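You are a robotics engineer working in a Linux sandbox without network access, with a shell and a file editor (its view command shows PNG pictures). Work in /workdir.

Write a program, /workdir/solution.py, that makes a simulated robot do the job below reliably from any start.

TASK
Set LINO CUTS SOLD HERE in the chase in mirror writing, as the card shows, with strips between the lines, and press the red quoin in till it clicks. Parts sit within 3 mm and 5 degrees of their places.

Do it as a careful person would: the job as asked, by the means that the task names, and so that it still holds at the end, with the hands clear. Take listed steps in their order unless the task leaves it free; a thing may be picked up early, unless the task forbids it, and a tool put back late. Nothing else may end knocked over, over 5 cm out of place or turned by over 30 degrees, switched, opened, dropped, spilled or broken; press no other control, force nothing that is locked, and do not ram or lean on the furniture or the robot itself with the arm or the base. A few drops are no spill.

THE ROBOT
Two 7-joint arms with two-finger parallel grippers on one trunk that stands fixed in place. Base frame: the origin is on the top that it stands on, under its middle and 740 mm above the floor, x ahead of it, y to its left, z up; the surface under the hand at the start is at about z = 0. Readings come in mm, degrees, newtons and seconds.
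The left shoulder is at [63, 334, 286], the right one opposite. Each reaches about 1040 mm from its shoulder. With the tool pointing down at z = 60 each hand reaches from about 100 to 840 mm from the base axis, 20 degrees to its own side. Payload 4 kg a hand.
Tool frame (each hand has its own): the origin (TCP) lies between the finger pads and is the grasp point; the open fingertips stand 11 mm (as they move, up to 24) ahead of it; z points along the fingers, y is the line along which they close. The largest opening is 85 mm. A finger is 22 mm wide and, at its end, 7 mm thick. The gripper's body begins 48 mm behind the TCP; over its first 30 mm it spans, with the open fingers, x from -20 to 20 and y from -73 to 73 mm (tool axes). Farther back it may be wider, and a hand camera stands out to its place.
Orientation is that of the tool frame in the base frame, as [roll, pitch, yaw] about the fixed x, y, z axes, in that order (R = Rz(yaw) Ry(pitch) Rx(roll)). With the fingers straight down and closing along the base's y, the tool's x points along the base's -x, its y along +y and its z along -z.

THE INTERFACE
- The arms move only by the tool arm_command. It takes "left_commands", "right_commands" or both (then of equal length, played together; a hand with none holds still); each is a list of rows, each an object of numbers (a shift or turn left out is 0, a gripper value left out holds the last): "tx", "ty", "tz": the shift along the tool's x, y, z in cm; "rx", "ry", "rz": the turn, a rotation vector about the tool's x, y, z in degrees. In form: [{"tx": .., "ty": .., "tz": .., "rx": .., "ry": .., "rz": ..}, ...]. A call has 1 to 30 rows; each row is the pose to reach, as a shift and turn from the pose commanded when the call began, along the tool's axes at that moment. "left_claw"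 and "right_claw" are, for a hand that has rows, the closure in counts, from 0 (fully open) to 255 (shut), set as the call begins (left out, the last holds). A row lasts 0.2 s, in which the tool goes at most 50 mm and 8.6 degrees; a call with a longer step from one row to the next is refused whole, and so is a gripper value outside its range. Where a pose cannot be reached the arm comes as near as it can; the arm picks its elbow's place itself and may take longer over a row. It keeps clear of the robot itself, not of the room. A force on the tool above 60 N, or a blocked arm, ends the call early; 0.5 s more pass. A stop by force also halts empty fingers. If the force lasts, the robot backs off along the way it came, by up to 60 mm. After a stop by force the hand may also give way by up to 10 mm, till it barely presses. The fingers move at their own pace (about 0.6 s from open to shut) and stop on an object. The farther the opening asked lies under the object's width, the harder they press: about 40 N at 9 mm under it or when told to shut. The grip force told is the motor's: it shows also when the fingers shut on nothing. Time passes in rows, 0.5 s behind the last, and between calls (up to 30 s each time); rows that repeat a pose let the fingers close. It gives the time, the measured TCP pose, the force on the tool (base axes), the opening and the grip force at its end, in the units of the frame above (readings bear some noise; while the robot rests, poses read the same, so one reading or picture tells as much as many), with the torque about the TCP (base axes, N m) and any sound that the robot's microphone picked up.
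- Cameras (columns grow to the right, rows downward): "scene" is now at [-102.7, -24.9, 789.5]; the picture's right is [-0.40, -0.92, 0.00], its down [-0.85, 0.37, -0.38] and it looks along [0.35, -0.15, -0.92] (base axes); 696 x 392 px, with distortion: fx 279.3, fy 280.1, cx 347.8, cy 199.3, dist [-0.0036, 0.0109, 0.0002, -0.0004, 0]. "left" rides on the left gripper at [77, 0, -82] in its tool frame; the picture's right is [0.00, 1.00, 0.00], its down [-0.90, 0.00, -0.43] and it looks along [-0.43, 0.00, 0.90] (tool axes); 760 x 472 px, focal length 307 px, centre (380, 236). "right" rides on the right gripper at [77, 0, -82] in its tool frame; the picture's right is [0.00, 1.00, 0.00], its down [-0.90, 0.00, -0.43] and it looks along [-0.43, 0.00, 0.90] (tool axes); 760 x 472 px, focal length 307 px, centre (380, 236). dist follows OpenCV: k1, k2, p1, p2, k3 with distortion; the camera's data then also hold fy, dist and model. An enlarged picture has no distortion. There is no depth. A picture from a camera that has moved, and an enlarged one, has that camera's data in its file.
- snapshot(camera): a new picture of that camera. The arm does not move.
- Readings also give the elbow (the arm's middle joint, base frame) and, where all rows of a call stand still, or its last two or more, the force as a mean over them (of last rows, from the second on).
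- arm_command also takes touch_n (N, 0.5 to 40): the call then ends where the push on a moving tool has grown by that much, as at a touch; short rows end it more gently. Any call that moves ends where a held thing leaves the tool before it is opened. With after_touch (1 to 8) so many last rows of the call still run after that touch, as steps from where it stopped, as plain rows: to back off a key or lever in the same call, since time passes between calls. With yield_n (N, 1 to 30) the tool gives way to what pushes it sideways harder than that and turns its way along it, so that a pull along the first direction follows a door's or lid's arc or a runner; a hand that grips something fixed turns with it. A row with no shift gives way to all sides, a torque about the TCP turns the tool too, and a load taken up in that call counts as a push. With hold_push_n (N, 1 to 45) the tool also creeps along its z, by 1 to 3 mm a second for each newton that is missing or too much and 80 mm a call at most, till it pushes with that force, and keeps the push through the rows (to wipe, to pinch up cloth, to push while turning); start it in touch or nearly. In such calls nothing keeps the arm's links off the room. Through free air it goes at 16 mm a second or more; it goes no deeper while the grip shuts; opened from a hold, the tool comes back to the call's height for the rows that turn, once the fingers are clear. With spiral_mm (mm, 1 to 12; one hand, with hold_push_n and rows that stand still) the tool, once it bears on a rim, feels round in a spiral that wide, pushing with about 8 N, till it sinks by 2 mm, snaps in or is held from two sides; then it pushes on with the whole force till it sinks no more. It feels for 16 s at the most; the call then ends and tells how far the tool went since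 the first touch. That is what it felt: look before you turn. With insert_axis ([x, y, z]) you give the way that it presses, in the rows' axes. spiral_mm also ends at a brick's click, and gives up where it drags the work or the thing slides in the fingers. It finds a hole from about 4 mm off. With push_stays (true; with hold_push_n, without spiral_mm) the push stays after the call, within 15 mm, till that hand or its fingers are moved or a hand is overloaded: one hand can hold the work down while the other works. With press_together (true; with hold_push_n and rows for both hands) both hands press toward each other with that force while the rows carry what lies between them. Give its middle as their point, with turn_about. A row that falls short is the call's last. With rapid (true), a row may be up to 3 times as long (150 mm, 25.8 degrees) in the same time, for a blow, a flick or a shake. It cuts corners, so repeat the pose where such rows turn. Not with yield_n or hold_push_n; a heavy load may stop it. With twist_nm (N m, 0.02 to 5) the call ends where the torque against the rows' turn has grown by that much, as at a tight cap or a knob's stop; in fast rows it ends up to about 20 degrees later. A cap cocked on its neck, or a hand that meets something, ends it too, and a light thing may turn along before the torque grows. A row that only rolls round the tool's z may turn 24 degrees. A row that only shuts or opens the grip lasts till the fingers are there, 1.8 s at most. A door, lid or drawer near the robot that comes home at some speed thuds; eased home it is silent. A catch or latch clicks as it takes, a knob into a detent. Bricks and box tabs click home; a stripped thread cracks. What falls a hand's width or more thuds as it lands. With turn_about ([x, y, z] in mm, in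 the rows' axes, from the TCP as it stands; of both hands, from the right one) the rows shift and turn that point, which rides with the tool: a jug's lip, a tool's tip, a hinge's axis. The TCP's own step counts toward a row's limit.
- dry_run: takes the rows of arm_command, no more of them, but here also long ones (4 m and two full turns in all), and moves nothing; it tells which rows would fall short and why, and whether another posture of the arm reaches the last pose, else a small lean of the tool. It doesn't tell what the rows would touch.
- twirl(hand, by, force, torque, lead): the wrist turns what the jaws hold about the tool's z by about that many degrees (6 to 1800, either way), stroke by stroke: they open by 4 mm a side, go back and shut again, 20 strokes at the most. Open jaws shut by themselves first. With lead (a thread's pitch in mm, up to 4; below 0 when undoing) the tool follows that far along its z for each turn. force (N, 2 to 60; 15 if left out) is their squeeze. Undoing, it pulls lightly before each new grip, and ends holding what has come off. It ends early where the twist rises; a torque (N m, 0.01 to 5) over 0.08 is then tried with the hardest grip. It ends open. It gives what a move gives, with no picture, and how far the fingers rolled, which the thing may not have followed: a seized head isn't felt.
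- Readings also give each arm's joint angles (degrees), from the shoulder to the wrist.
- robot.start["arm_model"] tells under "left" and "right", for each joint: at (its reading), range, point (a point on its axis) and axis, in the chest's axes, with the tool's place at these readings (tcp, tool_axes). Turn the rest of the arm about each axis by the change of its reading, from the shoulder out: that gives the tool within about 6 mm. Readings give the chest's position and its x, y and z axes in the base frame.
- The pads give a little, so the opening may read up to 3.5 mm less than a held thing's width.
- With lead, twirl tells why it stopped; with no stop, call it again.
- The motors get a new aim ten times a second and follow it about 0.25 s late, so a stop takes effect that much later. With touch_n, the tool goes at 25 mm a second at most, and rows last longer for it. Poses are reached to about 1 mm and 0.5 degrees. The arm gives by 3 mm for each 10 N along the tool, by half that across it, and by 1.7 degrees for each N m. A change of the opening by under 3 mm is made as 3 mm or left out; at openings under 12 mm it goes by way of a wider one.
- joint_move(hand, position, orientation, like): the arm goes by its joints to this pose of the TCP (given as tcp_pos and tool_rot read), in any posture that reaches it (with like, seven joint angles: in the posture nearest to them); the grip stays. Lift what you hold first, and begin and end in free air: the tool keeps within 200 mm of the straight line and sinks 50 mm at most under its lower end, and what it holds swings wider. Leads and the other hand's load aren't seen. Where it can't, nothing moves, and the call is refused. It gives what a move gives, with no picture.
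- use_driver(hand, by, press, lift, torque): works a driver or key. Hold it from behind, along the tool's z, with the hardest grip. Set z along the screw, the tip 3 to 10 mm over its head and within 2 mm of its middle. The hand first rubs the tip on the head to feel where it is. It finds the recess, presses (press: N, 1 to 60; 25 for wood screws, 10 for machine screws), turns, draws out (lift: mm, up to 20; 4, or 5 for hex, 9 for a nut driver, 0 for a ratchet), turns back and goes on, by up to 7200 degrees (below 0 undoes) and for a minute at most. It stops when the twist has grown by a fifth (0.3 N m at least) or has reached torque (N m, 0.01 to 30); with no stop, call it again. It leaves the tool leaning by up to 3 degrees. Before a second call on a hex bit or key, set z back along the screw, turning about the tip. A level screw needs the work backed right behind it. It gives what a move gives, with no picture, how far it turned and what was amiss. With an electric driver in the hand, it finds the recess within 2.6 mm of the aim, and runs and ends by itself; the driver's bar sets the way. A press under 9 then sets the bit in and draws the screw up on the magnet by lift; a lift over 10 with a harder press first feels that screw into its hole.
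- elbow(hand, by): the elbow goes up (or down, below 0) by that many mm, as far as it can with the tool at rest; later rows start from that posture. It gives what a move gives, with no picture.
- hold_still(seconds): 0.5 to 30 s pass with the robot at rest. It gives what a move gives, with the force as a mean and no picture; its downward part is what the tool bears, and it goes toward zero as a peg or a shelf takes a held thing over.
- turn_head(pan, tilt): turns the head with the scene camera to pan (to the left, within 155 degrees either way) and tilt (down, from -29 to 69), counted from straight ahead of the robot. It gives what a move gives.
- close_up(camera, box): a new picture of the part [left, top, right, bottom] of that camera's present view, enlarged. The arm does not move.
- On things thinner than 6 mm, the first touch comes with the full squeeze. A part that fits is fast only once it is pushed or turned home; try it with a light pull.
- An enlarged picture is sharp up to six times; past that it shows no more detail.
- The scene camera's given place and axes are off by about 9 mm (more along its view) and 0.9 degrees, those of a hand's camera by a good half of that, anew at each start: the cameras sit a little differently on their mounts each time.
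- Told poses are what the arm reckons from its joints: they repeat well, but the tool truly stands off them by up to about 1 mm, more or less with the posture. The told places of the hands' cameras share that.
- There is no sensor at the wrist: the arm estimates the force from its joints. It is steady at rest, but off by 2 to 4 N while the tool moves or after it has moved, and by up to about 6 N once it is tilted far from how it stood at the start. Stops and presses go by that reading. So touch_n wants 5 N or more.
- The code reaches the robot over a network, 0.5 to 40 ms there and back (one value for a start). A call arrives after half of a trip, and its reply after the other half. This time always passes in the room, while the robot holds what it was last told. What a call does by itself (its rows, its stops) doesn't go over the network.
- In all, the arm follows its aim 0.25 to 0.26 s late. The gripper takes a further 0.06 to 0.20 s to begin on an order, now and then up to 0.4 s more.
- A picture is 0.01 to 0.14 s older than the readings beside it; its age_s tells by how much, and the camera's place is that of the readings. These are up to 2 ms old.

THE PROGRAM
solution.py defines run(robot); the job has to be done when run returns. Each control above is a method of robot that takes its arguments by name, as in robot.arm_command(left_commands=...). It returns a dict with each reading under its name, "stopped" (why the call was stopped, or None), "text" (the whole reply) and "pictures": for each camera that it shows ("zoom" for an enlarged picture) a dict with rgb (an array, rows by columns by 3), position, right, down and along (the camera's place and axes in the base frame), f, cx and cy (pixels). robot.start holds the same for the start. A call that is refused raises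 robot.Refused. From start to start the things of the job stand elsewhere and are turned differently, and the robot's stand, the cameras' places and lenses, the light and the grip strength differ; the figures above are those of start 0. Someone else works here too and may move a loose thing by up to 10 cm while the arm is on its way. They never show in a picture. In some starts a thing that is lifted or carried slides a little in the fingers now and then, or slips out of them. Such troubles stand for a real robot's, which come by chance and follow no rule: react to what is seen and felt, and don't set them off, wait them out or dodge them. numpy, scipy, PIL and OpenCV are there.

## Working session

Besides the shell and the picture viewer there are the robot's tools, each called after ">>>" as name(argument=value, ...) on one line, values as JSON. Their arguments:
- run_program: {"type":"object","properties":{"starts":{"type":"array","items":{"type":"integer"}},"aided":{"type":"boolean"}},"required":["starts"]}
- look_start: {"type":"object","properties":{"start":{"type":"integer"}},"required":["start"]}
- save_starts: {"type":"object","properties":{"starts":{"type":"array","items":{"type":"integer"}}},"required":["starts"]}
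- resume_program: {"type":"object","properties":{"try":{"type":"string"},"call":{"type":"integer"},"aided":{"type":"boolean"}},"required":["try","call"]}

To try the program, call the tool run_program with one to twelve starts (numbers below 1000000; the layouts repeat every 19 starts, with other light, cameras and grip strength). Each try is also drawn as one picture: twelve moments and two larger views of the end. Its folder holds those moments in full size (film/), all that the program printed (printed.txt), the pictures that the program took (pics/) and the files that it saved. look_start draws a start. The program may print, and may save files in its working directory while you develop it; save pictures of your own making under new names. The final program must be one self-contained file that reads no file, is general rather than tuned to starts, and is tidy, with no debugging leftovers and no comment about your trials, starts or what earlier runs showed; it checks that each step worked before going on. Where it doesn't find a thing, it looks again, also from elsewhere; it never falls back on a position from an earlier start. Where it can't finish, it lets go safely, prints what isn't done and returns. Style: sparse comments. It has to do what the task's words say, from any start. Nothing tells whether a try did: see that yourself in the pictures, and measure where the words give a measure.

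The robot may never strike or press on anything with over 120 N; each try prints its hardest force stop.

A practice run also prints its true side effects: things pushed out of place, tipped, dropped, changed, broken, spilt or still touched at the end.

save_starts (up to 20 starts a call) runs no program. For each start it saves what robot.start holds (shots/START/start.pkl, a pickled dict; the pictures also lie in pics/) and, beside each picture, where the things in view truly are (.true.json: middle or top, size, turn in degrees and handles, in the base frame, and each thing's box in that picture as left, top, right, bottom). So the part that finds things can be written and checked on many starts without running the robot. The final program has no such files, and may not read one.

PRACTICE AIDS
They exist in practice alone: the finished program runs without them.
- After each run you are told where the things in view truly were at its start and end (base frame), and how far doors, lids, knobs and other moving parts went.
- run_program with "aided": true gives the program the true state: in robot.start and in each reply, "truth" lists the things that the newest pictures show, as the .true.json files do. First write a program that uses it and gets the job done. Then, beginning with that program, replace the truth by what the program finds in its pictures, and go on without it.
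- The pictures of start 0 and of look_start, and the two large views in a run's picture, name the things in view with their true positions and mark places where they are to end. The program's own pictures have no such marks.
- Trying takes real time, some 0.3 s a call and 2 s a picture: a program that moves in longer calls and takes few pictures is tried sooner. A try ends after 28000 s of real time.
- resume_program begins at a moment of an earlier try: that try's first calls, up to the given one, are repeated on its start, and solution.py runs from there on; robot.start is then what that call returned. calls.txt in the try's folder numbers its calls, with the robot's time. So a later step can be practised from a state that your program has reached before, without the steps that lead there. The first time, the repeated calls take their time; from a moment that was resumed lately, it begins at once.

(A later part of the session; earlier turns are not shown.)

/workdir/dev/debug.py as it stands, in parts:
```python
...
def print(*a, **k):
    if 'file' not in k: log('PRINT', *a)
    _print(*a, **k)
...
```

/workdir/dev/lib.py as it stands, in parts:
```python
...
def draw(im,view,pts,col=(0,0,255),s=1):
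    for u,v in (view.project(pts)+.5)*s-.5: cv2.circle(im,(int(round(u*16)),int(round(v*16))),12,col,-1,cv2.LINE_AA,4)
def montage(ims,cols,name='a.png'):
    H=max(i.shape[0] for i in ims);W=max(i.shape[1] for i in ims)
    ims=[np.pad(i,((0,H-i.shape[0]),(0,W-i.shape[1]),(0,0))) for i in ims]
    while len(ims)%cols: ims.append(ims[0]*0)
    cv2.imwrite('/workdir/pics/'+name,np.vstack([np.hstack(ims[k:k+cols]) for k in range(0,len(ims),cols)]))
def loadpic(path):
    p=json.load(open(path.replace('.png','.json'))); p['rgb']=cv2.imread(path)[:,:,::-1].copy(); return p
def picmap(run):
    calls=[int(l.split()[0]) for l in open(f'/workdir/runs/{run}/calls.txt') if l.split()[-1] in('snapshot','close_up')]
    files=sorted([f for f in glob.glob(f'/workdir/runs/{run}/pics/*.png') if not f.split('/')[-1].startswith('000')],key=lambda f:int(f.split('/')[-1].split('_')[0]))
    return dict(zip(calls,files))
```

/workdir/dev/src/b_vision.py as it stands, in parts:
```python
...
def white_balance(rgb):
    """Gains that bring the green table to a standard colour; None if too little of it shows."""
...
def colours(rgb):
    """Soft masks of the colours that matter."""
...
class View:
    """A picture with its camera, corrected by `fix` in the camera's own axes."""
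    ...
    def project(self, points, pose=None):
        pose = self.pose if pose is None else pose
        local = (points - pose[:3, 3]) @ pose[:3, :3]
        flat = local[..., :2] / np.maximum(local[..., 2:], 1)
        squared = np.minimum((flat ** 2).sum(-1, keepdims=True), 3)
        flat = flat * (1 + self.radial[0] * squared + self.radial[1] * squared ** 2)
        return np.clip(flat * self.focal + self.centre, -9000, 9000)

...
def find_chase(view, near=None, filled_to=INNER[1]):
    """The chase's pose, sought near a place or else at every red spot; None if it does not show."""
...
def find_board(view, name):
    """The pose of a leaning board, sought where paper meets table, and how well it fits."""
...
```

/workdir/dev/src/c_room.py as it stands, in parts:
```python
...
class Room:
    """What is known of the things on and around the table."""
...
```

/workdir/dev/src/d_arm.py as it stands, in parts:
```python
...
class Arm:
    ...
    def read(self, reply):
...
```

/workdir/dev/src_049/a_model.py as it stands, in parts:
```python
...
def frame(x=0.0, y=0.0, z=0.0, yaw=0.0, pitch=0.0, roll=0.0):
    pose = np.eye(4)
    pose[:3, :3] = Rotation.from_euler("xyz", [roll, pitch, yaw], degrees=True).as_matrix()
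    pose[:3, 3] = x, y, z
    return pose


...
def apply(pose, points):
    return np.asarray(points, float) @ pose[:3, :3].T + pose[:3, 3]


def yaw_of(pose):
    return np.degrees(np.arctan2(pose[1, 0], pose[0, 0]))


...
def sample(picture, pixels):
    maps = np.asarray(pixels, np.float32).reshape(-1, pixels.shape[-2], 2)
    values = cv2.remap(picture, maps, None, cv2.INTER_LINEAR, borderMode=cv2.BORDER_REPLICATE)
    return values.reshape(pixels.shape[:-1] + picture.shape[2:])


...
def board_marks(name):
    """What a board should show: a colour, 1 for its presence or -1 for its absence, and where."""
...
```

```bash
cd /workdir; cat dev/src/b_vision.py
```

```text
# ---------------------------------------------------------------- vision

# How far a fitted pose may shift and turn.
LEVEL, ASKEW, GRIPPED = (15, 15, 0, 0, 0, 30), (15, 15, 12, 20, 20, 30), (5, 1.5, 0, 0, 0, 5)
UNCALIBRATED, TILTING = (50, 50, 10, 1, 1, 30), (15, 15, 2, 1, 1, 30)


def white_balance(rgb):
    """Gains that bring the green table to a standard colour; None if too little of it shows."""
    pixels = cv2.blur(rgb, (3, 3))[::3, ::3].reshape(-1, 3).astype(np.float32)
    red, green, blue = np.log(pixels.T + 4)
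    greenness = (green - (red + blue) / 2) * (abs(red - blue) < 0.5) * (green > 3.6)
    most = np.percentile(greenness, 92)
    if most < 0.1:
        return None
    return np.float32([135, 160, 128]) / np.median(pixels[greenness > most - 0.07], axis=0)


def colours(rgb):
    """Soft masks of the colours that matter."""
    red, green, blue = np.moveaxis(rgb + 4, -1, 0)
    a, b = np.log(red / green), np.log(blue / green)
    table = np.minimum(ramp(-a, 0.05, 0.11), ramp(-b, 0.06, 0.14))
    warm, hue = ramp(a - b, 0.22, 0.4) * (1 - table), (green - blue) / np.maximum(red - blue, 1)
    grey, yellow, crimson = 1 - table - warm, ramp(hue, 0.42, 0.5), ramp(-hue, -0.24, -0.16)
    return dict(table=table, wood=warm * yellow, strip=warm * (1 - yellow - crimson), quoin=warm * crimson,
                grey=grey, dark=grey * ramp(-green, -175, -145), paper=grey * ramp(green, 105, 145),
                glare=grey * ramp(green, 130, 160) * ramp(a - b, 0.07, 0.14), bright=(red - 0.6 * blue) / 160)


class View:
    """A picture with its camera, corrected by `fix` in the camera's own axes."""

    def __init__(self, picture, fix, gains, room):
        self.rgb, self.room = picture["rgb"].astype(np.float32) * gains, room
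        # What is overexposed bleeds over its edges, which shifts them and makes them less true.
        self.burnt = np.float32(ramp(np.float32(picture["rgb"]), 238, 252).sum(2))
        self.bleed = np.interp(gains[1], (0.72, 0.84), (1.5, 1))
        self.told = frame(*picture["position"])
        self.told[:3, :3] = np.column_stack([picture[axis] for axis in ("right", "down", "along")])
        self.pose = self.told @ twist(fix)
        self.focal = np.array([picture["f"], picture.get("fy", picture["f"])])
        self.centre = np.array([picture["cx"], picture["cy"]]) - 0.5
        self.radial = picture.get("dist", (0, 0))[:2]
        self.clear = np.zeros(self.rgb.shape[:2], np.float32)
        self.clear[2:-2, 2:-2] = 1

    def project(self, points, pose=None):
        pose = self.pose if pose is None else pose
        local = (points - pose[:3, 3]) @ pose[:3, :3]
        flat = local[..., :2] / np.maximum(local[..., 2:], 1)
        squared = np.minimum((flat ** 2).sum(-1, keepdims=True), 3)
        flat = flat * (1 + self.radial[0] * squared + self.radial[1] * squared ** 2)
        return np.clip(flat * self.focal + self.centre, -9000, 9000)

    def hide_fingers(self, tool, gap):
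        tip = fingertip(gap)
        profile = [(11, 0, tip), (11, 8, tip), (9, 16, tip - 12), (12, 0, tip - 38), (9, 22, tip - 36)]
        links = [(18, 12 - gap / 2, -55), (14, 38 - gap / 12, -55), (16, 0, tip - 40), (14, 26, tip - 36)]
        for side, shape in product((-1, 1), (profile, links)):
            points = apply(tool, [(s * x, side * (gap / 2 + y), z) for x, y, z in shape for s in (-1, 1)])
            cv2.fillConvexPoly(self.clear, cv2.convexHull(self.project(points).astype(np.int32)), 0)

    def shows(self, points):
        return sample(self.clear, self.project(np.atleast_2d(points))) > 0.99

    def unscreened(self, points):
        """Whether the lines of sight through these points miss all that could hide a loose part or pass for one."""
        free, eye = np.ones(points.shape[:-1], bool), self.pose[:3, 3]
        for inverse, low, high, margin in self.room.screens():
            start, rays = apply(inverse, eye), (points - eye) @ inverse[:3, :3].T + 1e-9
            lengths = np.sort([(low - start - margin) / rays, (high - start + margin) / rays], axis=0)
            enter, leave = lengths[0].max(-1), lengths[1].min(-1)
            free &= (enter > leave) | (leave < 0) | (enter * (eye[2] - points[..., 2]) > eye[2])
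        return free

    def share(self, colour, points):
        """How much of a colour these points show; none if most of them are hidden."""
        seen = self.shows(points)
        return colours(sample(self.rgb, self.project(points)))[colour][seen].mean() if seen.mean() > 0.3 else 0.0

    def at_height(self, points, height):
        """Where the lines of sight through these points have this height."""
        rays = self.pose[:3, 3] - points
        return points + rays * (height - points[..., 2:]) / rays[..., 2:]

    def grain(self, point):
        """Millimetres to a pixel at this point."""
        return max((point - self.pose[:3, 3]) @ self.pose[:3, 2], 1) / self.focal[0]

    def from_above(self, centre, cells, step, only_loose=False):
        """Colour masks of the level plane through `centre`; rows run along y, columns along x."""
        ticks = [np.arange(-n, n + 1) * step for n in np.broadcast_to(cells, 2)]
        x, y = np.meshgrid(*ticks)
        points = np.dstack([x, y, 0 * x]) + centre
        pixels = self.project(points)
        soft = cv2.GaussianBlur(self.rgb, (0, 0), float(np.clip(0.35 * step / self.grain(centre), 0.5, 4)))
        seen = sample(self.clear, pixels) * (not only_loose or self.unscreened(points))
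        masks = {name: mask * seen for name, mask in colours(sample(soft, pixels)).items()}
        return dict(masks, seen=seen, points=points)

    def edge_points(self, edges, pose, reach):
        """Looks for the model's edges within `reach`: model points, their pixels, normals, share found."""
        normals = np.c_[edges[:, 2:4], np.zeros(len(edges))]
        eye = relative(pose, self.pose)[:2, 3]
        facing = ((eye - edges[:, :2]) * edges[:, 2:4]).sum(1) > 0
        model = np.c_[edges[:, :2], np.where(facing, edges[:, 4], edges[:, 5])]
        usable = np.isfinite(model[:, 2])
        model, normals, mix, power = model[usable], normals[usable], edges[usable, 6:9], edges[usable, 9, None, None]
        pixels = self.project(apply(pose, model))
        tangent = unit(self.project(apply(pose, model + np.cross(normals, [0, 0, 1]))) - pixels)
        across = tangent[:, ::-1] * [1, -1]
        scale = ((self.project(apply(pose, model + normals)) - pixels) * across).sum(1)
        across, span = across * np.sign(scale)[:, None], np.maximum(abs(scale) * reach, 1.5 * self.bleed)
        steps = np.arange(-2 * int(span.max(initial=0).clip(0, 60)) - 10, 0) / 2
        steps = np.r_[steps, 0, -steps[::-1]]
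        line = pixels[:, None] + steps[:, None] * across[:, None]
        within = abs(steps) <= span[:, None]
        visible = ((sample(self.clear, line) > 0.99) | ~within).all(1)
        profile = sum(sample(self.rgb, line + k * tangent[:, None]) for k in (-1.5, -0.5, 0.5, 1.5)) / 4
        contrast, slope = (gaussian_filter1d(np.einsum("nsc,nc->ns", values, mix), 2.2, axis=1, order=1)
                           for values in (profile, profile ** power))
        best, rows = np.where(within, slope, -np.inf).argmax(1), np.arange(len(model))
        before, peak, after = (slope[rows, np.clip(best + k, 0, len(steps) - 1)] for k in (-1, 0, 1))
        found = visible & (peak >= before) & (peak >= after) & (contrast[rows, best] > 0.7)
        offset = steps[best] + 0.25 * (before - after) / np.minimum(before - 2 * peak + after, -1e-6)
        pixels = pixels + offset[:, None] * across
        pixels += 0.45 * across * np.diff(sample(self.burnt, pixels[:, None] + [[-2.5], [2.5]] * across[:, None]))
        return model[found], pixels[found], across[found], visible

    def fit(self, edges, pose, reaches, freedom=LEVEL):
        """Moves the pose so that the edges lie on the picture's; gives it and the share that agree."""
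        freedom, change = np.array(freedom, float), np.zeros(6)
        grain = self.grain(pose[:3, 3])
        noise = self.bleed * max(0.35, 0.08 / grain)
        for reach in reaches:
            model, pixels, across, visible = self.edge_points(edges, pose @ twist(change), reach)
            if len(model) < 15:
                return pose, 0.0

            def misfit(vector):
                return ((self.project(apply(pose @ twist(vector), model)) - pixels) * across).sum(1)

            for spread in np.maximum(np.array([1, 0.5, 0.25, 0.1]) * reach / grain, 2 * noise):
                errors = misfit(change)
                jacobian = np.column_stack([(misfit(change + 0.01 * axis) - errors) / 0.01 for axis in np.eye(6)])
                weights = 0.1 / noise ** 2 / (1 + (errors / spread) ** 2) ** 2
                stiffness = 1 / np.maximum(freedom, 1e-5) ** 2
                normal = jacobian.T @ (weights[:, None] * jacobian) + np.diag(stiffness)
                change = change - np.linalg.solve(normal, jacobian.T @ (weights * errors) + stiffness * change)
        agree = (abs(misfit(change)) < self.bleed * max(0.9, 0.45 / grain)).sum()
        return pose @ twist(change), agree / max(visible.sum(), 0.4 * len(visible))


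def fit_part(view, kind, pose, reaches, freedom):
    """Like View.fit; the top and the foot of a long part's end look alike, so both readings are tried."""
    edges = part_edges(kind)
    pose, share = view.fit(edges, pose, reaches, freedom)
    if kind in WIDTH:
        return pose, share
    fits = [view.fit(edges, pose @ frame(x=shift), (1.2, reaches[-1]), freedom) for shift in (0, -1.6, 1.6, -3.2, 3.2)]
    return max(fits, key=lambda fit: fit[1])


def stencil(kind, x, y):
    """What the colour masks should show over a thing: (mask's name, values, where they count)."""
    def within(half_x, half_y):
        return np.minimum(ramp(half_x - abs(x), -1, 1), ramp(half_y - abs(y), -1, 1))

    if kind == "chase":
        around, whole = within(OUTER[0] + 20, OUTER[1] + 20), within(*OUTER)
        return [("table", 1 - whole, around), ("dark", whole, around - within(*INNER)),
                ("quoin", within(*INNER) * (y < MARK), whole)]
    half_x, half_y = SIZE[kind][0] / 2, SIZE[kind][1] / 2
    if kind in WIDTH:
        ink = sample(cv2.GaussianBlur(glyph(kind), (0, 0), 8), np.dstack([x, y]) * 10 + 200)
        return [("bright", 1 - ink, within(half_x - 0.5, half_y - 0.5)), ("grey", ink, np.hypot(x, y) < 20)]
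    return [(kind, within(half_x + 2, half_y + 2), within(half_x + 14, half_y + 14))]


@lru_cache(None)
def templates(kinds, cells, step):
    x, y = np.meshgrid(*[np.arange(-cells, cells + 1) * step] * 2)
    labels = [(kind, yaw) for kind in kinds for yaw in range(0, 180 if kind in SYMMETRIC else 360, 5)]
    layers = {}
    for kind, yaw in labels:
        c, s = np.cos(np.radians(yaw)), np.sin(np.radians(yaw))
        for name, values, weight in stencil(kind, c * x + s * y, c * y - s * x):
            weight = weight.ravel() / weight.sum()
            values = values.ravel() - values.ravel() @ weight
            layers.setdefault(name, []).append((weight * values / np.sqrt(weight @ values ** 2), weight))
    return labels, {name: np.array(pairs, np.float32).transpose(1, 2, 0).copy() for name, pairs in layers.items()}


def match(view, kinds, centre, half, slack, step):
    """The kind and pose that correlate best with the picture near `centre`, and how well."""
    cells, shifts = round(half / step), round(slack / step)
    labels, layers = templates(kinds, cells, step)
    masks, score = view.from_above(centre, cells + shifts, step), 0
    for name, (values, weight) in layers.items():
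        windows = np.lib.stride_tricks.sliding_window_view(masks[name], (2 * cells + 1,) * 2)
        windows = windows.reshape((2 * shifts + 1) ** 2, -1).astype(np.float32)
        variance = windows ** 2 @ weight - (windows @ weight) ** 2
        score = score + windows @ values / np.sqrt(variance + 2e-3) / len(layers)
    place, best = np.unravel_index(score.argmax(), score.shape)
    row, column = divmod(place, 2 * shifts + 1)
    kind, yaw = labels[best]
    return kind, frame(centre[0] + (column - shifts) * step, centre[1] + (row - shifts) * step, 0, yaw), score.max()


def on_chase(chase, points, margin=0.0):
    """Whether these points are over the chase or its handle."""
    x, y, _ = np.moveaxis(apply(np.linalg.inv(chase), points), -1, 0)
    length = np.where((abs(x) < HANDLE[0] + margin) & (y > 0), HANDLE[1], OUTER[1])
    return (abs(x) < OUTER[0] + margin) & (abs(y) < length + margin)


def spots(view, window, chase):
    """Places amid the table's green, or on the chase, that have the colour of a block, a strip or the quoin."""
    low, high = window
    masks = view.from_above(np.r_[(low + high) / 2, 12], np.ceil((high - low) / 6).astype(int), 3.0, only_loose=True)
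    table = cv2.blur(masks["table"], (31, 31)) / np.maximum(cv2.blur(masks["seen"], (31, 31)), 0.2)
    table[on_chase(chase, masks["points"])] = 1
    found = []
    for name, least, spacing in (("wood", 0.2, 11), ("strip", 0.25, 21), ("quoin", 0.25, 21)):
        density = cv2.GaussianBlur(masks[name], (0, 0), 3)
        peaks = (density == maximum_filter(density, spacing)) & (density > least) & (table > 0.25)
        found += [(name, point) for point in masks["points"][peaks]]
    return found


def identify(view, kinds, point, floor=0):
    """The part of one of these kinds that stands face up at a spot, or None; on the chase it may be askew."""
    if kinds == ("quoin",):
        _, share, pose, kind = lyings([view], kinds, point, (floor,))[0]
        likely, reaches = share > 0.35 and slant(pose) < 45, (4, 2, 1.2)
    else:
        height, window = (7, (66, 48, 3.0)) if "strip" in kinds else (21.5, (21, 13.5, 1.5))
        reaches = (7, 4, 2, 1.2) if "strip" in kinds else (2.5, 1.5, 1)
        kind, pose, score = match(view, kinds, np.r_[point[:2], floor + height], *window)
        likely, pose = score > (0.3 if floor else 0.55), frame(z=floor) @ pose
    if not likely:
        return None
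    poses = [pose @ frame(yaw=yaw) for yaw in (range(0, 180, 30) if kind == "O" else [0])]
    fits = [fit_part(view, kind, pose, reaches, LEVEL) for pose in poses]
    fits += [fit_part(view, kind, pose, (4, *reaches), ASKEW) for pose in poses if floor]
    pose, share = max(fits, key=lambda fit: fit[1] + 0.1 * (abs(fit[0][2, 3] - floor) < 1e-3))
    x, y, z = SIZE[kind]
    whole = view.shows(apply(pose, [(i * x / 2, j * y / 3, z) for i, j in product((-1, 1), repeat=2)]))
    part = Part(kind, pose)
    if share < 0.55 or whole.sum() < 3 or any(other.distance(part.middle()) < 0 for other in view.room.set_parts()):
        return None
    return part


def silhouette(kind, pose, eye, centre, cells, step):
    """A part as it shows on the level plane through `centre`: its body as 1, its letter or knob as 2."""
    def pixels(points):
        rays = apply(pose, points) - eye
        flat = eye + rays * (centre[2] - eye[2]) / rays[:, 2:]
        return np.round(16 * ((flat - centre)[:, :2] / step + cells)).astype(np.int32)

    picture = np.zeros((2 * cells + 1,) * 2, np.uint8)
    body = cv2.convexHull(pixels(corners(SIZE[kind])))
    cv2.fillConvexPoly(picture, body, 1, shift=4)
    if kind == "quoin":
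        knob = np.maximum(corners(KNOB), (-np.inf, -np.inf, SIZE[kind][2]))
        cv2.fillConvexPoly(picture, cv2.convexHull(pixels(knob)), 2, shift=4)
    if kind in WIDTH:
        lines = [pixels(np.c_[line, [(BODY + FACE) / 2] * len(line)]) for line in strokes(kind)]
        cv2.polylines(picture, lines, False, 2, round(3 / step), shift=4)
    if apply(np.linalg.inv(pose), eye)[2] < SIZE[kind][2]:
        cv2.fillConvexPoly(picture, body, 1, shift=4)
    return picture


def cover(views, kind, poses, slack, step):
    """Of these poses, shifted by up to `slack`, the one that explains most colour: that area, its share, the pose."""
    centre = Part(kind, poses[0]).middle()
    cells, shifts = round((36 if kind in WIDTH else 70) / step), round(slack / step)
    scores, areas = np.zeros((len(poses), 2 * shifts + 1, 2 * shifts + 1)), np.full(len(poses), 1e-6)
    for view in views:
        masks, eye = view.from_above(centre, cells + shifts, step, only_loose=True), view.pose[:3, 3]
        glare = masks["glare"] * (kind in WIDTH)
        evidence = np.float32(2 * np.array([masks[colour_of(kind)] + glare, masks["grey"] - glare]) - masks["seen"])
        if kind == "quoin":
            # Red counts for less where the chase's own mark shows.
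            bed = apply(np.linalg.inv(view.room.chase), view.at_height(masks["points"], BED))
            evidence[0, box_distance(bed, (-INNER[0], -INNER[1], 0), (INNER[0], MARK, RIM)) < 2] *= 0.5
        cell = (step * eye[2] / (eye[2] - centre[2])) ** 2
        for index, pose in enumerate(poses):
            picture = silhouette(kind, pose, eye, centre, cells, step)
            areas[index] += cell * np.count_nonzero(picture)
            for value, layer in enumerate(evidence, 1):
                scores[index] += cell * cv2.matchTemplate(layer, np.float32(picture == value), cv2.TM_CCORR)
    index, row, column = np.unravel_index(scores.argmax(), scores.shape)
    shift = frame((column - shifts) * step, (row - shifts) * step)
    return scores.max(), scores.max() / areas[index], shift @ poses[index]


def cover_near(views, part, slack, changes=None):
    """Like cover, over small changes of a part's pose about its middle: turns on the spot, unless others are given."""
    pivot = frame(*part.middle())
    changes = changes or [frame(yaw=yaw) for yaw in range(-12, 13, 2)]
    return cover(views, part.kind, [pivot @ change @ relative(pivot, part.pose) for change in changes], slack, 1.0)


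def lyings(views, kinds, point, floors):
    """Like cover, for each of these kinds in every stance and on every floor, best first; the kind is told last."""
    results = []
    for kind, floor in product(kinds, floors):
        place = views[0].at_height(point, floor + 12)
        for lying in stances(kind):
            poses = [frame(*place[:2], floor, yaw) @ lying for yaw in range(0, 360, 10)]
            rough = cover(views, kind, poses, 18 if kind in WIDTH else 48, 2.0)[2]
            results.append((*cover_near(views, Part(kind, rough), 4), kind))
    return sorted(results, key=lambda result: -result[0])


def locate(views, kinds, point):
    """The part that views from several sides show at a point, however it lies or leans; or None."""
    floors = views[0].room.floors(point)
    results = lyings(views, kinds, point, floors)[:4]
    for _, _, pose, kind in results[:4 if len(floors) > 1 else 1]:
        for size in (14, 14, 7, 7, 3, 3):
            changes = [twist(size * np.array([0, 0, z / 4, *turn])) for z, *turn in product((0, -1, 1), repeat=4)]
            area, share, pose = cover_near(views, Part(kind, pose), 4, changes)
        results.append((area / 1.05, share, pose, kind))
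    _, share, pose, kind = max(results, key=lambda result: result[0])
    return Part(kind, pose) if share > 0.4 else None


def find_again(view, part):
    """Brings a part's pose up to date; whether the view shows it near where it was."""
    if not view.room.lies_level(part):
        # One view tells less than the survey did, so it only counts where the part has clearly moved.
        _, share, pose = cover_near([view], part, 14)
        part.pose = pose if share > 0.6 and apart(pose, part.pose) > 5 else part.pose
        return share > 0.25
    if part.stands_on_table():
        seen = identify(view, kinds_of(colour_of(part.kind)), part.middle())
    else:
        seen = identify(view, (part.kind,), part.middle(), BED)
    if seen is None:
        pose, share = view.fit(part_edges(part.kind), part.pose, (2.5, 1.5, 1))
        seen = Part(part.kind, pose) if share > 0.7 else None
    if seen is None or seen.kind != part.kind:
        return False
    turned = part.kind in SYMMETRIC and relative(part.pose, seen.pose)[0, 0] < 0
    part.pose = seen.pose @ frame(yaw=180 * turned)
    return True


def sits_at(view, kind, place):
    """Whether the view shows such a part seated at this place in the chase."""
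    def band(colour, half, y, z):
        return view.share(colour, apply(place, [(x, y, z) for x in np.linspace(-half, half, 41)])) > 0.6

    if kind == "strip":
        return band("strip", 40, 0, 12) and any(band("grey", 40, -10.5, z) for z in (0, 12))
    if kind == "quoin":
        # Its place is marked in red, so it is known by its bright knob.
        return all(band("paper", 18, y, KNOB[2]) for y in (-2.5, 2.5))
    fits = [view.fit(letter_edges(kind), place @ frame(y=-back), (3, 2, 1.2), (5, 5, 0, 0, 0, 3)) for back in (0, 4)]
    pose, share = max(fits, key=lambda fit: fit[1])
    x, y, _, _, _, yaw = abs(untwist(relative(place, pose)))
    return share > 0.5 and x < 2.6 and y < 2.4 and yaw < (8 if kind in "COS" else 4.5)


def find_chase(view, near=None, filled_to=INNER[1]):
    """The chase's pose, sought near a place or else at every red spot; None if it does not show."""
    if near is None:
        masks = view.from_above(np.array([450.0, 0, 6]), (130, 170), 5.0)
        density = cv2.GaussianBlur(masks["quoin"], (0, 0), 3) * cv2.blur(masks["dark"], (15, 15))
        places = masks["points"][(density == maximum_filter(density, 25)) & (density > 0.04)]
    else:
        places = [near[:3, 3]]
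    matches = [match(view, ("chase",), np.r_[place[:2], 12], 150, 126, 6.0) for place in places]
    _, pose, score = max(matches, key=lambda found: found[2], default=(None, None, 0))
    if score < 0.5:
        return None
    pose, share = view.fit(chase_edges(filled_to), pose, (9, 9, 5, 3, 1.5), UNCALIBRATED)
    return frame(*view.at_height(pose[:3, 3], 0), yaw_of(pose)) if share > 0.45 else None


def find_board(view, name):
    """The pose of a leaning board, sought where paper meets table, and how well it fits."""
    above = view.from_above(np.array([500.0, 0, 3]), (160, 200), 5.0)
    foot = (cv2.blur(above["paper"], (9, 9)) > 0.1) & (cv2.blur(above["table"], (9, 9)) > 0.15)
    if name == "card":
        foot &= cv2.blur(above["quoin"], (41, 41)) > 0.02
    places = above["points"][::2, ::2][foot[::2, ::2]] * [1, 1, 0]
    masks, counts = colours(cv2.GaussianBlur(view.rgb, (0, 0), 0.6)), view.clear.copy()
    if name == "sheet" and "card" in view.room.boards:
        card = view.project(board_corners("card", view.room.boards["card"]))
        cv2.fillConvexPoly(counts, cv2.convexHull(card.astype(np.int32)), 0)

    def scores(origins, yaws, blur):
        total, marks = 0, board_marks(name)
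        for colour, sign, points in marks:
            layer = np.float32(sign * (2 * masks[colour] - 1) * counts)
            layer = cv2.GaussianBlur(layer, (0, 0), blur * view.focal[0] / 280)
            pixels = (view.project(origins[:, None] + apply(frame(yaw=yaw), points)) for yaw in yaws)
            total = total + np.array([sample(layer, some).mean(1) for some in pixels]) / len(marks)
        return total

    def refined(origin, yaw):
        for blur, step in ((0.7, 3), (0.3, 1)):
            origins = origin + step * np.array(list(product(range(-6, 7), range(-6, 7), [0])))
            yaws = yaw + step * np.arange(-2, 2.1, 0.5)
            fine = scores(origins, yaws, blur)
            row, column = np.unravel_index(fine.argmax(), fine.shape)
            origin, yaw = origins[column], yaws[row]
        return frame(*origin, yaw), fine.max()

    found = [(None, 0)]
    if len(places):
        coarse = scores(places, np.arange(0, 360, 4), 1.5)
        for _ in range(6):
            row, column = np.unravel_index(coarse.argmax(), coarse.shape)
            found.append(refined(places[column], 4 * row))
            coarse[:, np.linalg.norm(places - places[column], axis=1) < 50] = -1
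    return max(found, key=lambda result: result[1])


def table_map(view):
    """Where the table's bare top shows, and the points of that map."""
    masks = view.from_above(np.array([400.0, 0, 0]), (200, 240), 5.0)
    bare = cv2.morphologyEx((masks["table"] > 0.4).astype(np.uint8), cv2.MORPH_OPEN, np.ones((5, 5), np.uint8))
    count, labels, stats, _ = cv2.connectedComponentsWithStats(bare)
    large = [label for label in range(1, count) if stats[label, cv2.CC_STAT_AREA] > 800]
    return np.isin(labels, large).astype(np.uint8), masks["points"]


def table_outline(view):
    bare, points = table_map(view)
    return cv2.approxPolyDP(cv2.convexHull(points[bare > 0][:, :2].astype(np.float32)), 7, True)[:, 0]


def find_wall(view, boards):
    """The wall stands at the table's edge behind the boards; its frame's y points into it."""
    outline = table_outline(view)
    sides = np.roll(outline, -1, axis=0) - outline
    beyond = outline + sides / 2 + 25 * unit(sides)[:, ::-1] * [1, -1]
    lengths = np.linalg.norm(sides, axis=1) * view.shows(np.c_[beyond, np.zeros(len(beyond))])
    yaws = yaw_of(next(iter(boards.values()))) + np.arange(-35, 35, 0.5)
    off = wrap(4 * (np.degrees(np.arctan2(sides[:, 1], sides[:, 0])) - yaws[:, None])) / 4
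    turn = frame(yaw=yaws[(np.exp(-(off / 2.5) ** 2) @ lengths).argmax()])
    tops = [board_corners(name, pose)[:, :2] for name, pose in boards.items()]
    return turn @ frame(y=(np.vstack([outline] + tops) @ turn[:2, 1]).max())


def calibrate(views, seen, known=None):
    """The camera's correction, the chase's pose and the misfit, from views and the chase as each shows it."""
    edges, chase = chase_edges(), seen[0] if known is None else known
    unknown, spread = np.zeros(9), np.r_[[4] * 3, [0.7] * 3, [50 if known is None else 1e-3] * 3]

    def chase_at(values):
        return chase @ frame(values[6], values[7], 0, values[8])

    poses = [view.fit(edges, pose, (9, 9, 5, 3, 1.5), UNCALIBRATED)[0] for view, pose in zip(views, seen)]
    for reach in (2, 2, 1.2):
        found = [view.edge_points(edges, pose, reach)[:3] for view, pose in zip(views, poses)]

        def misfit(values):
            errors = []
            for view, (model, pixels, across) in zip(views, found):
                expected = view.project(apply(chase_at(values), model), view.told @ twist(values[:6]))
                errors.append(((expected - pixels) * across).sum(1) * view.grain(chase[:3, 3]))
            return np.concatenate(errors)

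        def cost(values):
            errors = misfit(values)
            return np.r_[errors / np.sqrt(1 + abs(errors) / 0.3), values / spread]

        unknown = least_squares(cost, unknown, x_scale=spread).x
        for view in views:
            view.pose = view.told @ twist(unknown[:6])
        poses = [view.fit(edges, chase_at(unknown), (3, 1.5))[0] for view in views]
    return unknown[:6], chase_at(unknown), np.percentile(abs(misfit(unknown)), 75)
```

View /workdir/pics/ends056.png

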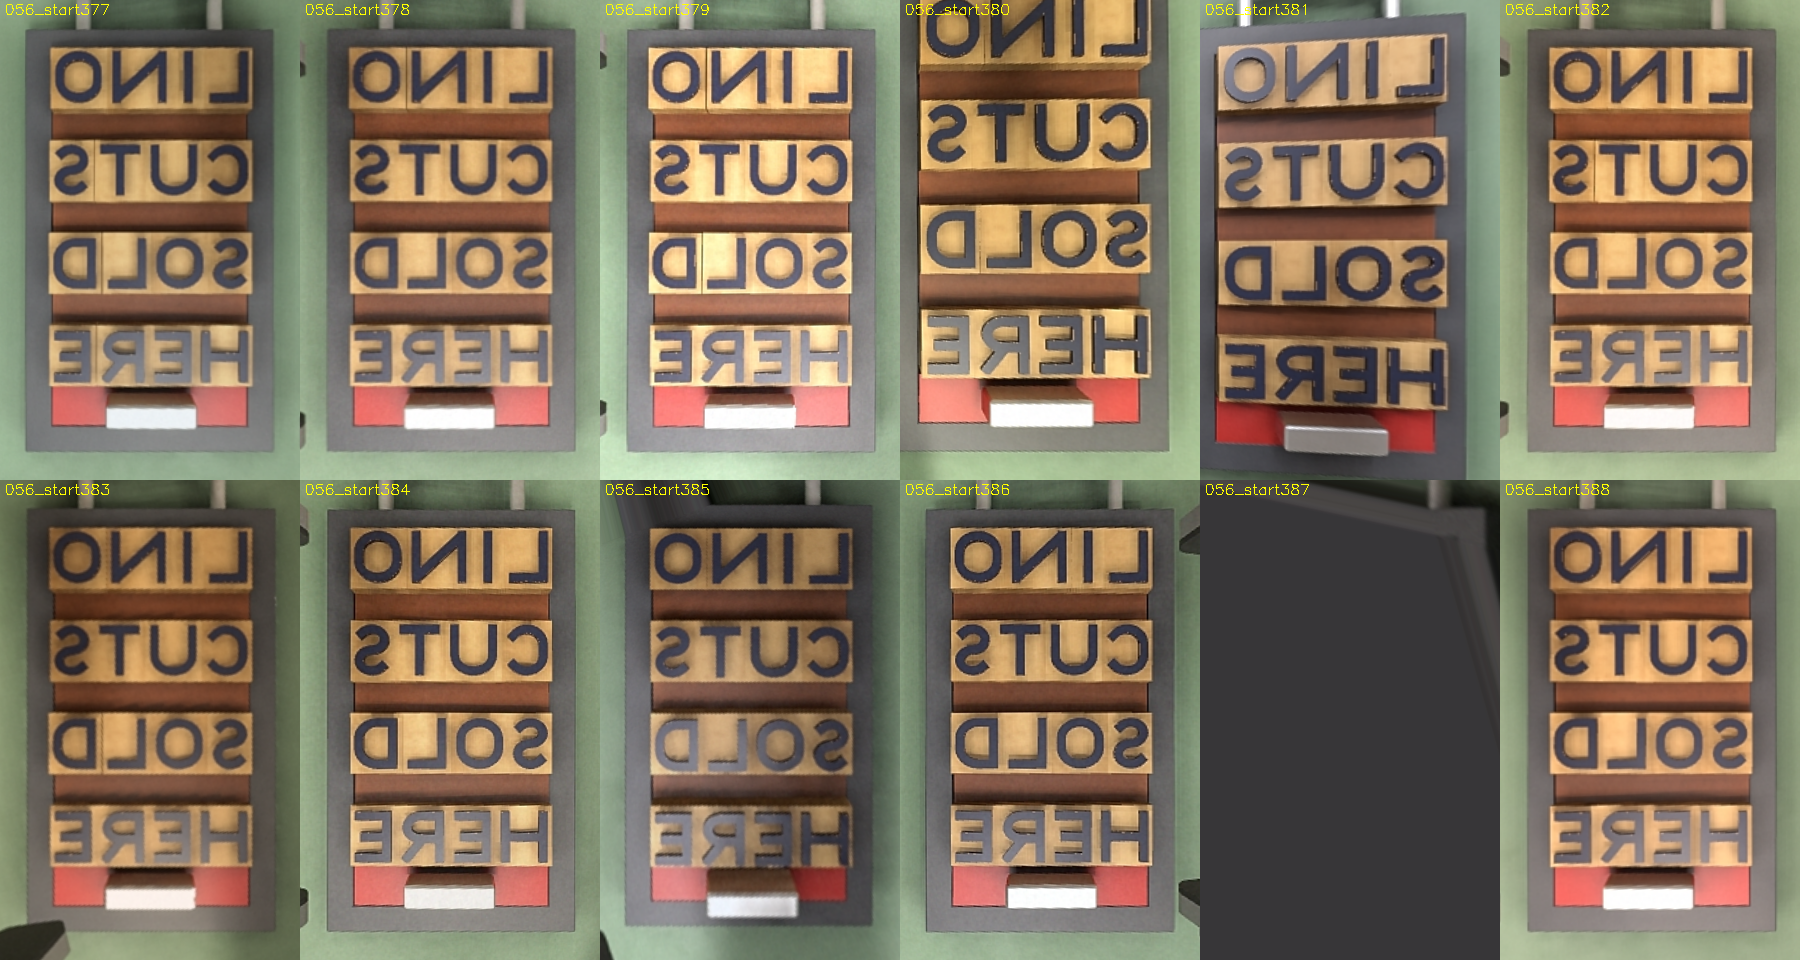

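```bash
cd /workdir; cat > dev/t110.py <<'E'
exec(open('/workdir/dev/lib.py').read())
d='/workdir/runs/056_start387/pics/'
montage([cv2.imread(d+f'{k:03d}_scene.png') for k in (2,4,6,8)],2)
for k in (0,2,4,6,8):
    p=loadpic(d+f'{k:03d}_scene.png'); g=white_balance(p['rgb']); R=Room(); v=View(p,np.zeros(6),g,R)
    c=find_board(v,'card'); 
    if c[1]>.45: R.boards['card']=c[0]
    s=find_board(v,'sheet'); ch=find_chase(v)
    f=lambda P: None if P is None else np.r_[P[:2,3],yaw_of(P)].round()
    print(k,g,f(c[0]),round(c[1],2),f(s[0]),round(s[1],2),f(ch))
E
python3 dev/t110.py
```

```text
0 [1.25 1.22 1.22] [ 499. -246.  -90.] 0.86 [532.  22. -84.] 0.54 [239.  96. -78.]
2 [1.24 1.2  1.21] [ 496. -244.  -89.] 0.85 [607. 291.  60.] 0.45 [237.  98. -78.]
4 [1.36 1.33 1.33] [ 493. -239.  -89.] 0.82 [ 216. -450. -118.] 0.5 [234. 104. -78.]
6 [1.39 1.36 1.36] [ 495. -248.  -90.] 0.85 [532.  20. -86.] 0.53 [237.  93. -78.]
8 [1.41 1.37 1.38] [ 491. -243.  -90.] 0.82 [ 202. -478. -121.] 0.47 [231.  97. -78.]
```

View /workdir/pics/a.png

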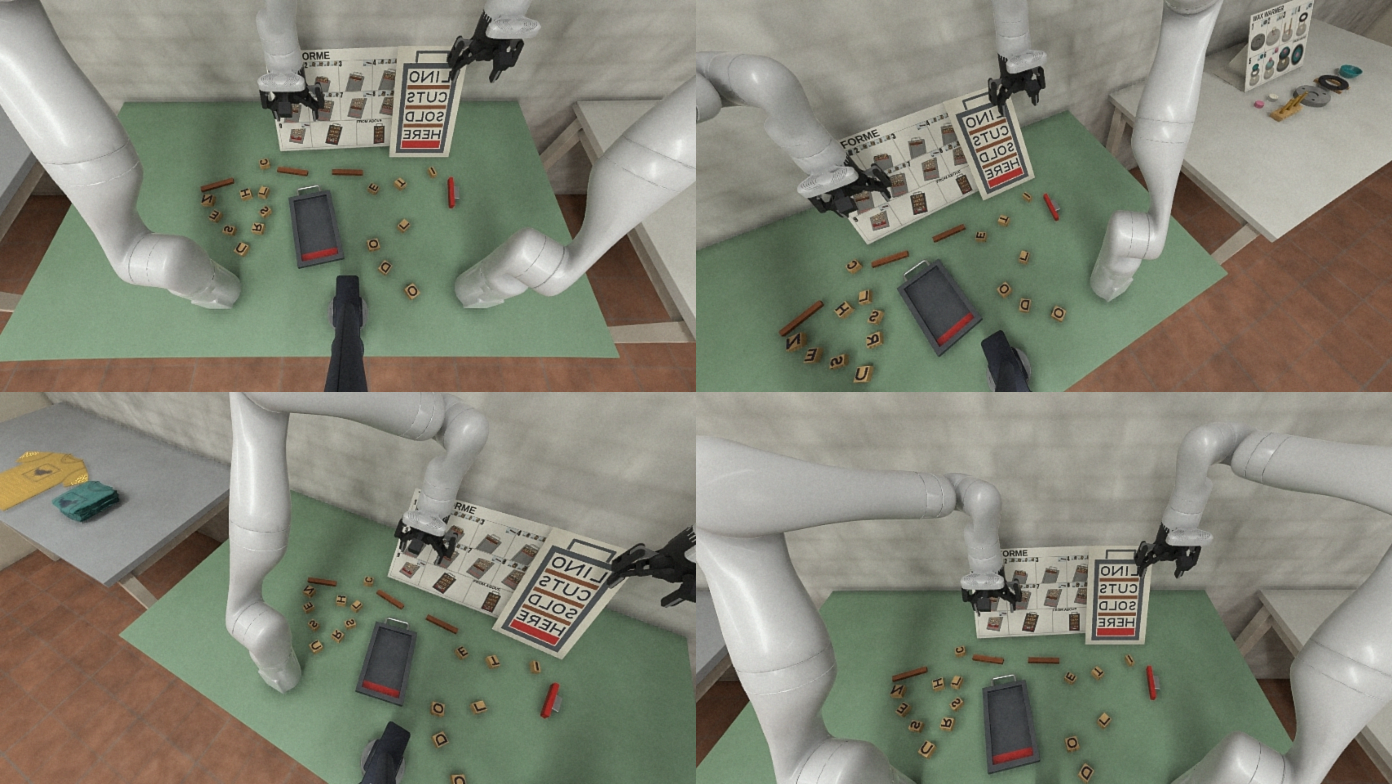

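```bash
cd /workdir; nproc; cat > dev/t111.py <<'E'
exec(open('/workdir/dev/lib.py').read())
import os,re
f=lambda P: None if P is None else np.r_[P[:2,3],yaw_of(P)].round()
for d in sorted(sum([glob.glob(f'/workdir/runs/{b}_start*') for b in sys.argv[1:]],[])):
    run=d.split('/')[-1]; s=int(run.split('start')[1])
    C=[l.split() for l in open(d+'/calls.txt')]; first=next(int(c[0]) for c in C if c[-1]=='arm_command')
    M=picmap(run); sc=[k for k in M if M[k].endswith('scene.png')]
    heads=sum(1 for c in C if c[-1]=='turn_head')
    out=[]
    for k in [sc[0]]+[k for k in sc if k>first][:1]:
        p=loadpic(M[k]); g=white_balance(p['rgb']); R=Room(); v=View(p,np.zeros(6),g,R)
        c=find_board(v,'card')
        if c[1]>.45: R.boards['card']=c[0]
        sh=find_board(v,'sheet'); out.append(f'card {f(c[0])} {c[1]:.2f} sheet {f(sh[0])} {sh[1]:.2f}')
    print(s%19,run,heads,*out,sep=' | ',flush=True)
E
timeout 560 python3 dev/t111.py 056 049 047 046 | sort -n
```

```text
2
0 | 046_start342 | 1 | card [ 487. -458.  -90.] 0.91 sheet [488. -40. -80.] 0.90 | card [ 487. -457.  -90.] 0.93 sheet [488. -40. -80.] 0.91
0 | 047_start361 | 1 | card [ 486. -435.  -91.] 0.97 sheet [494. -14. -81.] 0.88 | card [ 486. -435.  -91.] 0.96 sheet [494. -14. -81.] 0.88
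0 | 056_start380 | 1 | card [ 502. -450.  -90.] 0.84 sheet [499. -29. -80.] 0.82 | card [ 502. -450.  -90.] 0.83 sheet [499. -30. -80.] 0.82
1 | 046_start343 | 1 | card [ 498. -251.  -90.] 0.97 sheet [512. 195. -95.] 0.95 | card [ 499. -251.  -90.] 0.97 sheet [511. 194. -95.] 0.92
1 | 047_start362 | 1 | card [ 506. -231.  -90.] 0.80 sheet [513. 219. -96.] 0.76 | card [ 504. -231.  -89.] 0.81 sheet [512. 219. -94.] 0.80
1 | 056_start381 | 1 | card [ 483. -228.  -92.] 0.92 sheet [504. 223. -96.] 0.63 | card [ 483. -228.  -92.] 0.94 sheet [504. 219. -96.] 0.85
2 | 046_start344 | 1 | card [832. 190.   0.] 0.42 sheet [446. 204.   1.] 0.89 | card [833. 191.   0.] 0.53 sheet [447. 204.   1.] 0.88
2 | 047_start363 | 1 | card None 0.00 sheet [433. 178.   0.] 0.84 | card [816. 157.  -1.] 0.50 sheet [434. 178.   0.] 0.87
2 | 056_start382 | 1 | card [742. 180.   0.] 0.10 sheet [439. 195.   2.] 0.80 | card [812. 179.   0.] 0.47 sheet [439. 195.   2.] 0.80
3 | 046_start345 | 1 | card [ 489. -558.  -88.] 0.67 sheet [ 479. -253.  -88.] 0.79 | card [ 489. -558.  -88.] 0.75 sheet [ 478. -257.  -89.] 0.76
3 | 049_start364 | 1 | card [ 485. -587.  -88.] 0.67 sheet [ 475. -275.  -89.] 0.82 | card [ 485. -587.  -89.] 0.83 sheet [ 475. -274.  -89.] 0.84
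3 | 056_start383 | 1 | card [ 513. -582.  -91.] 0.70 sheet [ 508. -260.  -92.] 0.85 | card [ 513. -582.  -90.] 0.84 sheet [ 507. -265.  -91.] 0.85
4 | 046_start346 | 1 | card [ 459. -537.  -89.] 0.90 sheet [ 481. -196.  -93.] 0.96 | card [ 460. -537.  -89.] 0.95 sheet [ 480. -195.  -93.] 0.96
4 | 049_start365 | 1 | card [ 500. -558.  -92.] 0.92 sheet [ 525. -208.  -94.] 0.86 | card [ 500. -557.  -92.] 0.91 sheet [ 525. -208.  -94.] 0.86
4 | 056_start384 | 2 | card [ 498. -556.  -92.] 0.83 sheet [ 520. -213.  -93.] 0.57 | card [ 489. -551.  -91.] 0.81 sheet [ 510. -204.  -93.] 0.85
5 | 046_start347 | 1 | card [ 472. -606.  -88.] 0.33 sheet [ 496. -349.  -90.] 0.63 | card [ 470. -606.  -88.] 0.61 sheet [ 498. -351.  -88.] 0.63
5 | 049_start366 | 1 | card [ 491. -645.  -91.] 0.53 sheet [ 516. -372.  -90.] 0.73 | card [ 490. -644.  -92.] 0.76 sheet [ 517. -377.  -88.] 0.72
5 | 056_start385 | 1 | card [ 512. -652.  -91.] 0.71 sheet [ 538. -382.  -88.] 0.74 | card [ 512. -652.  -91.] 0.79 sheet [ 537. -382.  -88.] 0.73
6 | 046_start348 | 1 | card [ 485. -235.  -92.] 0.90 sheet [515. 173. -84.] 0.93 | card [ 485. -235.  -92.] 0.95 sheet [515. 173. -84.] 0.92
6 | 049_start367 | 1 | card [ 491. -245.  -91.] 0.95 sheet [519. 167. -84.] 0.92 | card [ 491. -245.  -91.] 0.95 sheet [518. 167. -84.] 0.91
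6 | 056_start386 | 1 | card [ 494. -242.  -90.] 0.88 sheet [514. 174. -83.] 0.87 | card [ 494. -242.  -90.] 0.91 sheet [515. 177. -83.] 0.86
7 | 046_start349 | 1 | card [ 490. -234.  -89.] 0.87 sheet [525.  27. -87.] 0.77 | card [ 490. -234.  -89.] 0.88 sheet [525.  25. -87.] 0.74
7 | 049_start368 | 1 | card [ 497. -241.  -90.] 0.85 sheet [535.  17. -87.] 0.67 | card [ 497. -241.  -90.] 0.89 sheet [535.  22. -87.] 0.74
7 | 056_start387 | 20 | card [ 496. -244.  -89.] 0.85 sheet [607. 291.  60.] 0.45
8 | 046_start350 | 1 | card [ 469. -470.  -89.] 0.91 sheet [476. -52. -97.] 0.91 | card [ 469. -470.  -89.] 0.96 sheet [477. -48. -98.] 0.93
8 | 049_start369 | 1 | card [ 491. -494.  -90.] 0.95 sheet [491. -68. -96.] 0.90 | card [ 491. -494.  -90.] 0.96 sheet [491. -68. -96.] 0.90
8 | 056_start388 | 1 | card [ 523. -517.  -93.] 0.90 sheet [534. -89. -98.] 0.85 | card [ 523. -517.  -93.] 0.92 sheet [534. -89. -98.] 0.84
9 | 046_start351 | 1 | card [820. 202.   2.] 0.32 sheet [545. 200.   2.] 0.66 | card [818. 200.   2.] 0.28 sheet [545. 200.   2.] 0.68
9 | 049_start370 | 1 | card [876. 199.  -2.] 0.14 sheet [556. 202.   0.] 0.68 | card [840. 199.   0.] 0.60 sheet [561. 203.   1.] 0.73
10 | 047_start352 | 1 | card [ 475. -250.  -90.] 0.97 sheet [467.  86. -87.] 0.95 | card [ 475. -250.  -90.] 0.96 sheet [467.  85. -87.] 0.94
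10 | 049_start371 | 1 | card [ 505. -251.  -91.] 0.91 sheet [497.  88. -87.] 0.90 | card [ 505. -251.  -91.] 0.96 sheet [497.  88. -87.] 0.90
11 | 047_start353 | 1 | card [ 470. -432.  -89.] 0.95 sheet [489. -57. -94.] 0.94 | card [ 470. -433.  -88.] 0.96 sheet [489. -57. -94.] 0.95
11 | 049_start372 | 1 | card [ 495. -434.  -90.] 0.95 sheet [517. -53. -94.] 0.90 | card [ 494. -433.  -90.] 0.98 sheet [517. -53. -94.] 0.90
12 | 047_start354 | 1 | card [766.  49.  22.] 0.05 sheet [463. 203.  -2.] 0.81 | card [837. 204.  -0.] 0.53 sheet [463. 203.  -2.] 0.83
12 | 049_start373 | 1 | card [949. 195.  16.] 0.02 sheet [470. 183.  -2.] 0.79 | card [852. 190.  -1.] 0.52 sheet [470. 183.  -2.] 0.82
13 | 047_start355 | 1 | card [ 777. -317.  -45.] 0.79 sheet [481.   2. -38.] 0.59 | card [ 777. -317.  -45.] 0.78 sheet [491.   0. -35.] 0.86
13 | 049_start374 | 1 | card [ 775. -287.  -44.] 0.78 sheet [490.  21. -34.] 0.84 | card [ 775. -287.  -44.] 0.73 sheet [490.  21. -34.] 0.84
14 | 047_start356 | 1 | card [ 459. -195.  -90.] 0.82 sheet [491. 126. -92.] 0.83 | card [ 458. -195.  -90.] 0.83 sheet [491. 125. -92.] 0.83
14 | 049_start375 | 1 | card [ 413. -180.  -88.] 0.74 sheet [445. 125. -92.] 0.86 | card [ 413. -180.  -88.] 0.74 sheet [443. 120. -90.] 0.77
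15 | 047_start357 | 1 | card [ 481. -521.  -93.] 0.74 sheet [ 488. -160.  -89.] 0.79 | card [ 481. -521.  -93.] 0.74 sheet [ 487. -149.  -89.] 0.80
16 | 047_start358 | 1 | card [ 479. -240.  -91.] 0.90 sheet [511.  82. -92.] 0.88 | card [ 479. -240.  -91.] 0.90 sheet [511.  81. -92.] 0.87
16 | 056_start377 | 1 | card [ 509. -241.  -90.] 0.95 sheet [539.  79. -90.] 0.77 | card [ 509. -241.  -90.] 0.95 sheet [539.  78. -90.] 0.89
17 | 046_start340 | 2 | card None 0.00 sheet [498. 224.   0.] 0.76 | card [859. 207.  -1.] 0.43 sheet [500. 225.   0.] 0.78
17 | 047_start359 | 1 | card None 0.00 sheet [500. 208.  -1.] 0.75 | card [859. 183.  -3.] 0.34 sheet [502. 208.  -2.] 0.82
17 | 056_start378 | 1 | card [942. 181.  10.] 0.10 sheet [511. 208.  -1.] 0.75 | card [872. 185.  -2.] 0.28 sheet [512. 208.  -1.] 0.77
18 | 046_start341 | 1 | card [ 709. -185.  -49.] 0.69 sheet [518.  68. -48.] 0.78 | card [ 709. -185.  -49.] 0.72 sheet [518.  68. -48.] 0.78
18 | 047_start360 | 1 | card [ 625. -185.  -45.] 0.82 sheet [450.  57. -46.] 0.90 | card [ 625. -185.  -45.] 0.89 sheet [450.  57. -46.] 0.89
18 | 056_start379 | 1 | card [ 660. -161.  -44.] 0.56 sheet [479.  79. -45.] 0.82 | card [ 658. -161.  -44.] 0.71 sheet [480.  79. -45.] 0.87
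```

```bash
cd /workdir; cat > dev/t112.py <<'E'
exec(open('/workdir/dev/lib.py').read())
ims=[]
for run,card,sheet in (('056_start387',(496,-244,0,-89),(532,21,0,-87)),('056_start384',(498,-556,0,-92),(520,-213,0,-93)),('046_start347',(472,-606,0,-88),(496,-349,0,-90)),('056_start381',(483,-228,0,-92),(504,221,0,-96)),('047_start355',(777,-317,0,-45),(491,0,0,-35)),('046_start351',None,(545,200,0,2))):
    M=picmap(run); p=loadpic(M[min(M)]); g=white_balance(p['rgb']); v=View(p,np.zeros(6),g,Room())
    P=frame(*sheet); masks=colours(cv2.GaussianBlur(v.rgb,(0,0),.6)); s=4
    im=cv2.resize(np.clip(v.rgb[:,:,::-1],0,255).astype(np.uint8),None,fx=s,fy=s,interpolation=cv2.INTER_CUBIC); out=[]
    for c,sg,pts in board_marks('sheet'):
        val=sample(np.float32(sg*(2*masks[c]-1)),v.project(apply(P,pts))); out.append(val.mean())
        for q,x in zip(apply(P,pts),val): draw(im,v,q[None],(0,255,0) if x>.3 else (0,0,255),s)
    u,w=(v.project(apply(P,(0,70,120)))*s).astype(int); im=np.pad(im,((400,400),(400,400),(0,0)))
    ims.append(im[w+400-280:w+400+280,u+400-330:u+400+330]); print(run,np.round(out,2),g)
montage(ims,3)
E
python3 dev/t112.py
```

```text
056_start387 [ 0.8   0.75 -0.23 -0.27  1.   -1.    1.    1.  ] [1.24 1.2  1.21]
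056_start384 [ 0.99  0.94  0.76  0.3   0.58 -1.    1.    1.  ] [1.05 1.06 1.08]
046_start347 [0.4  0.8  0.37 0.24 1.   0.28 0.96 0.98] [0.99 1.07 1.09]
056_start381 [ 0.93  1.    1.   -0.08  1.   -1.    0.99  1.  ] [1.18 1.21 1.23]
047_start355 [ 0.34  0.73  0.98 -0.94  0.69  1.    1.    0.31] [1.1  1.05 1.07]
046_start351 [ 0.67  0.93  0.81 -0.31  0.96  0.49  0.96  0.65] [0.9  0.98 1.03]
```

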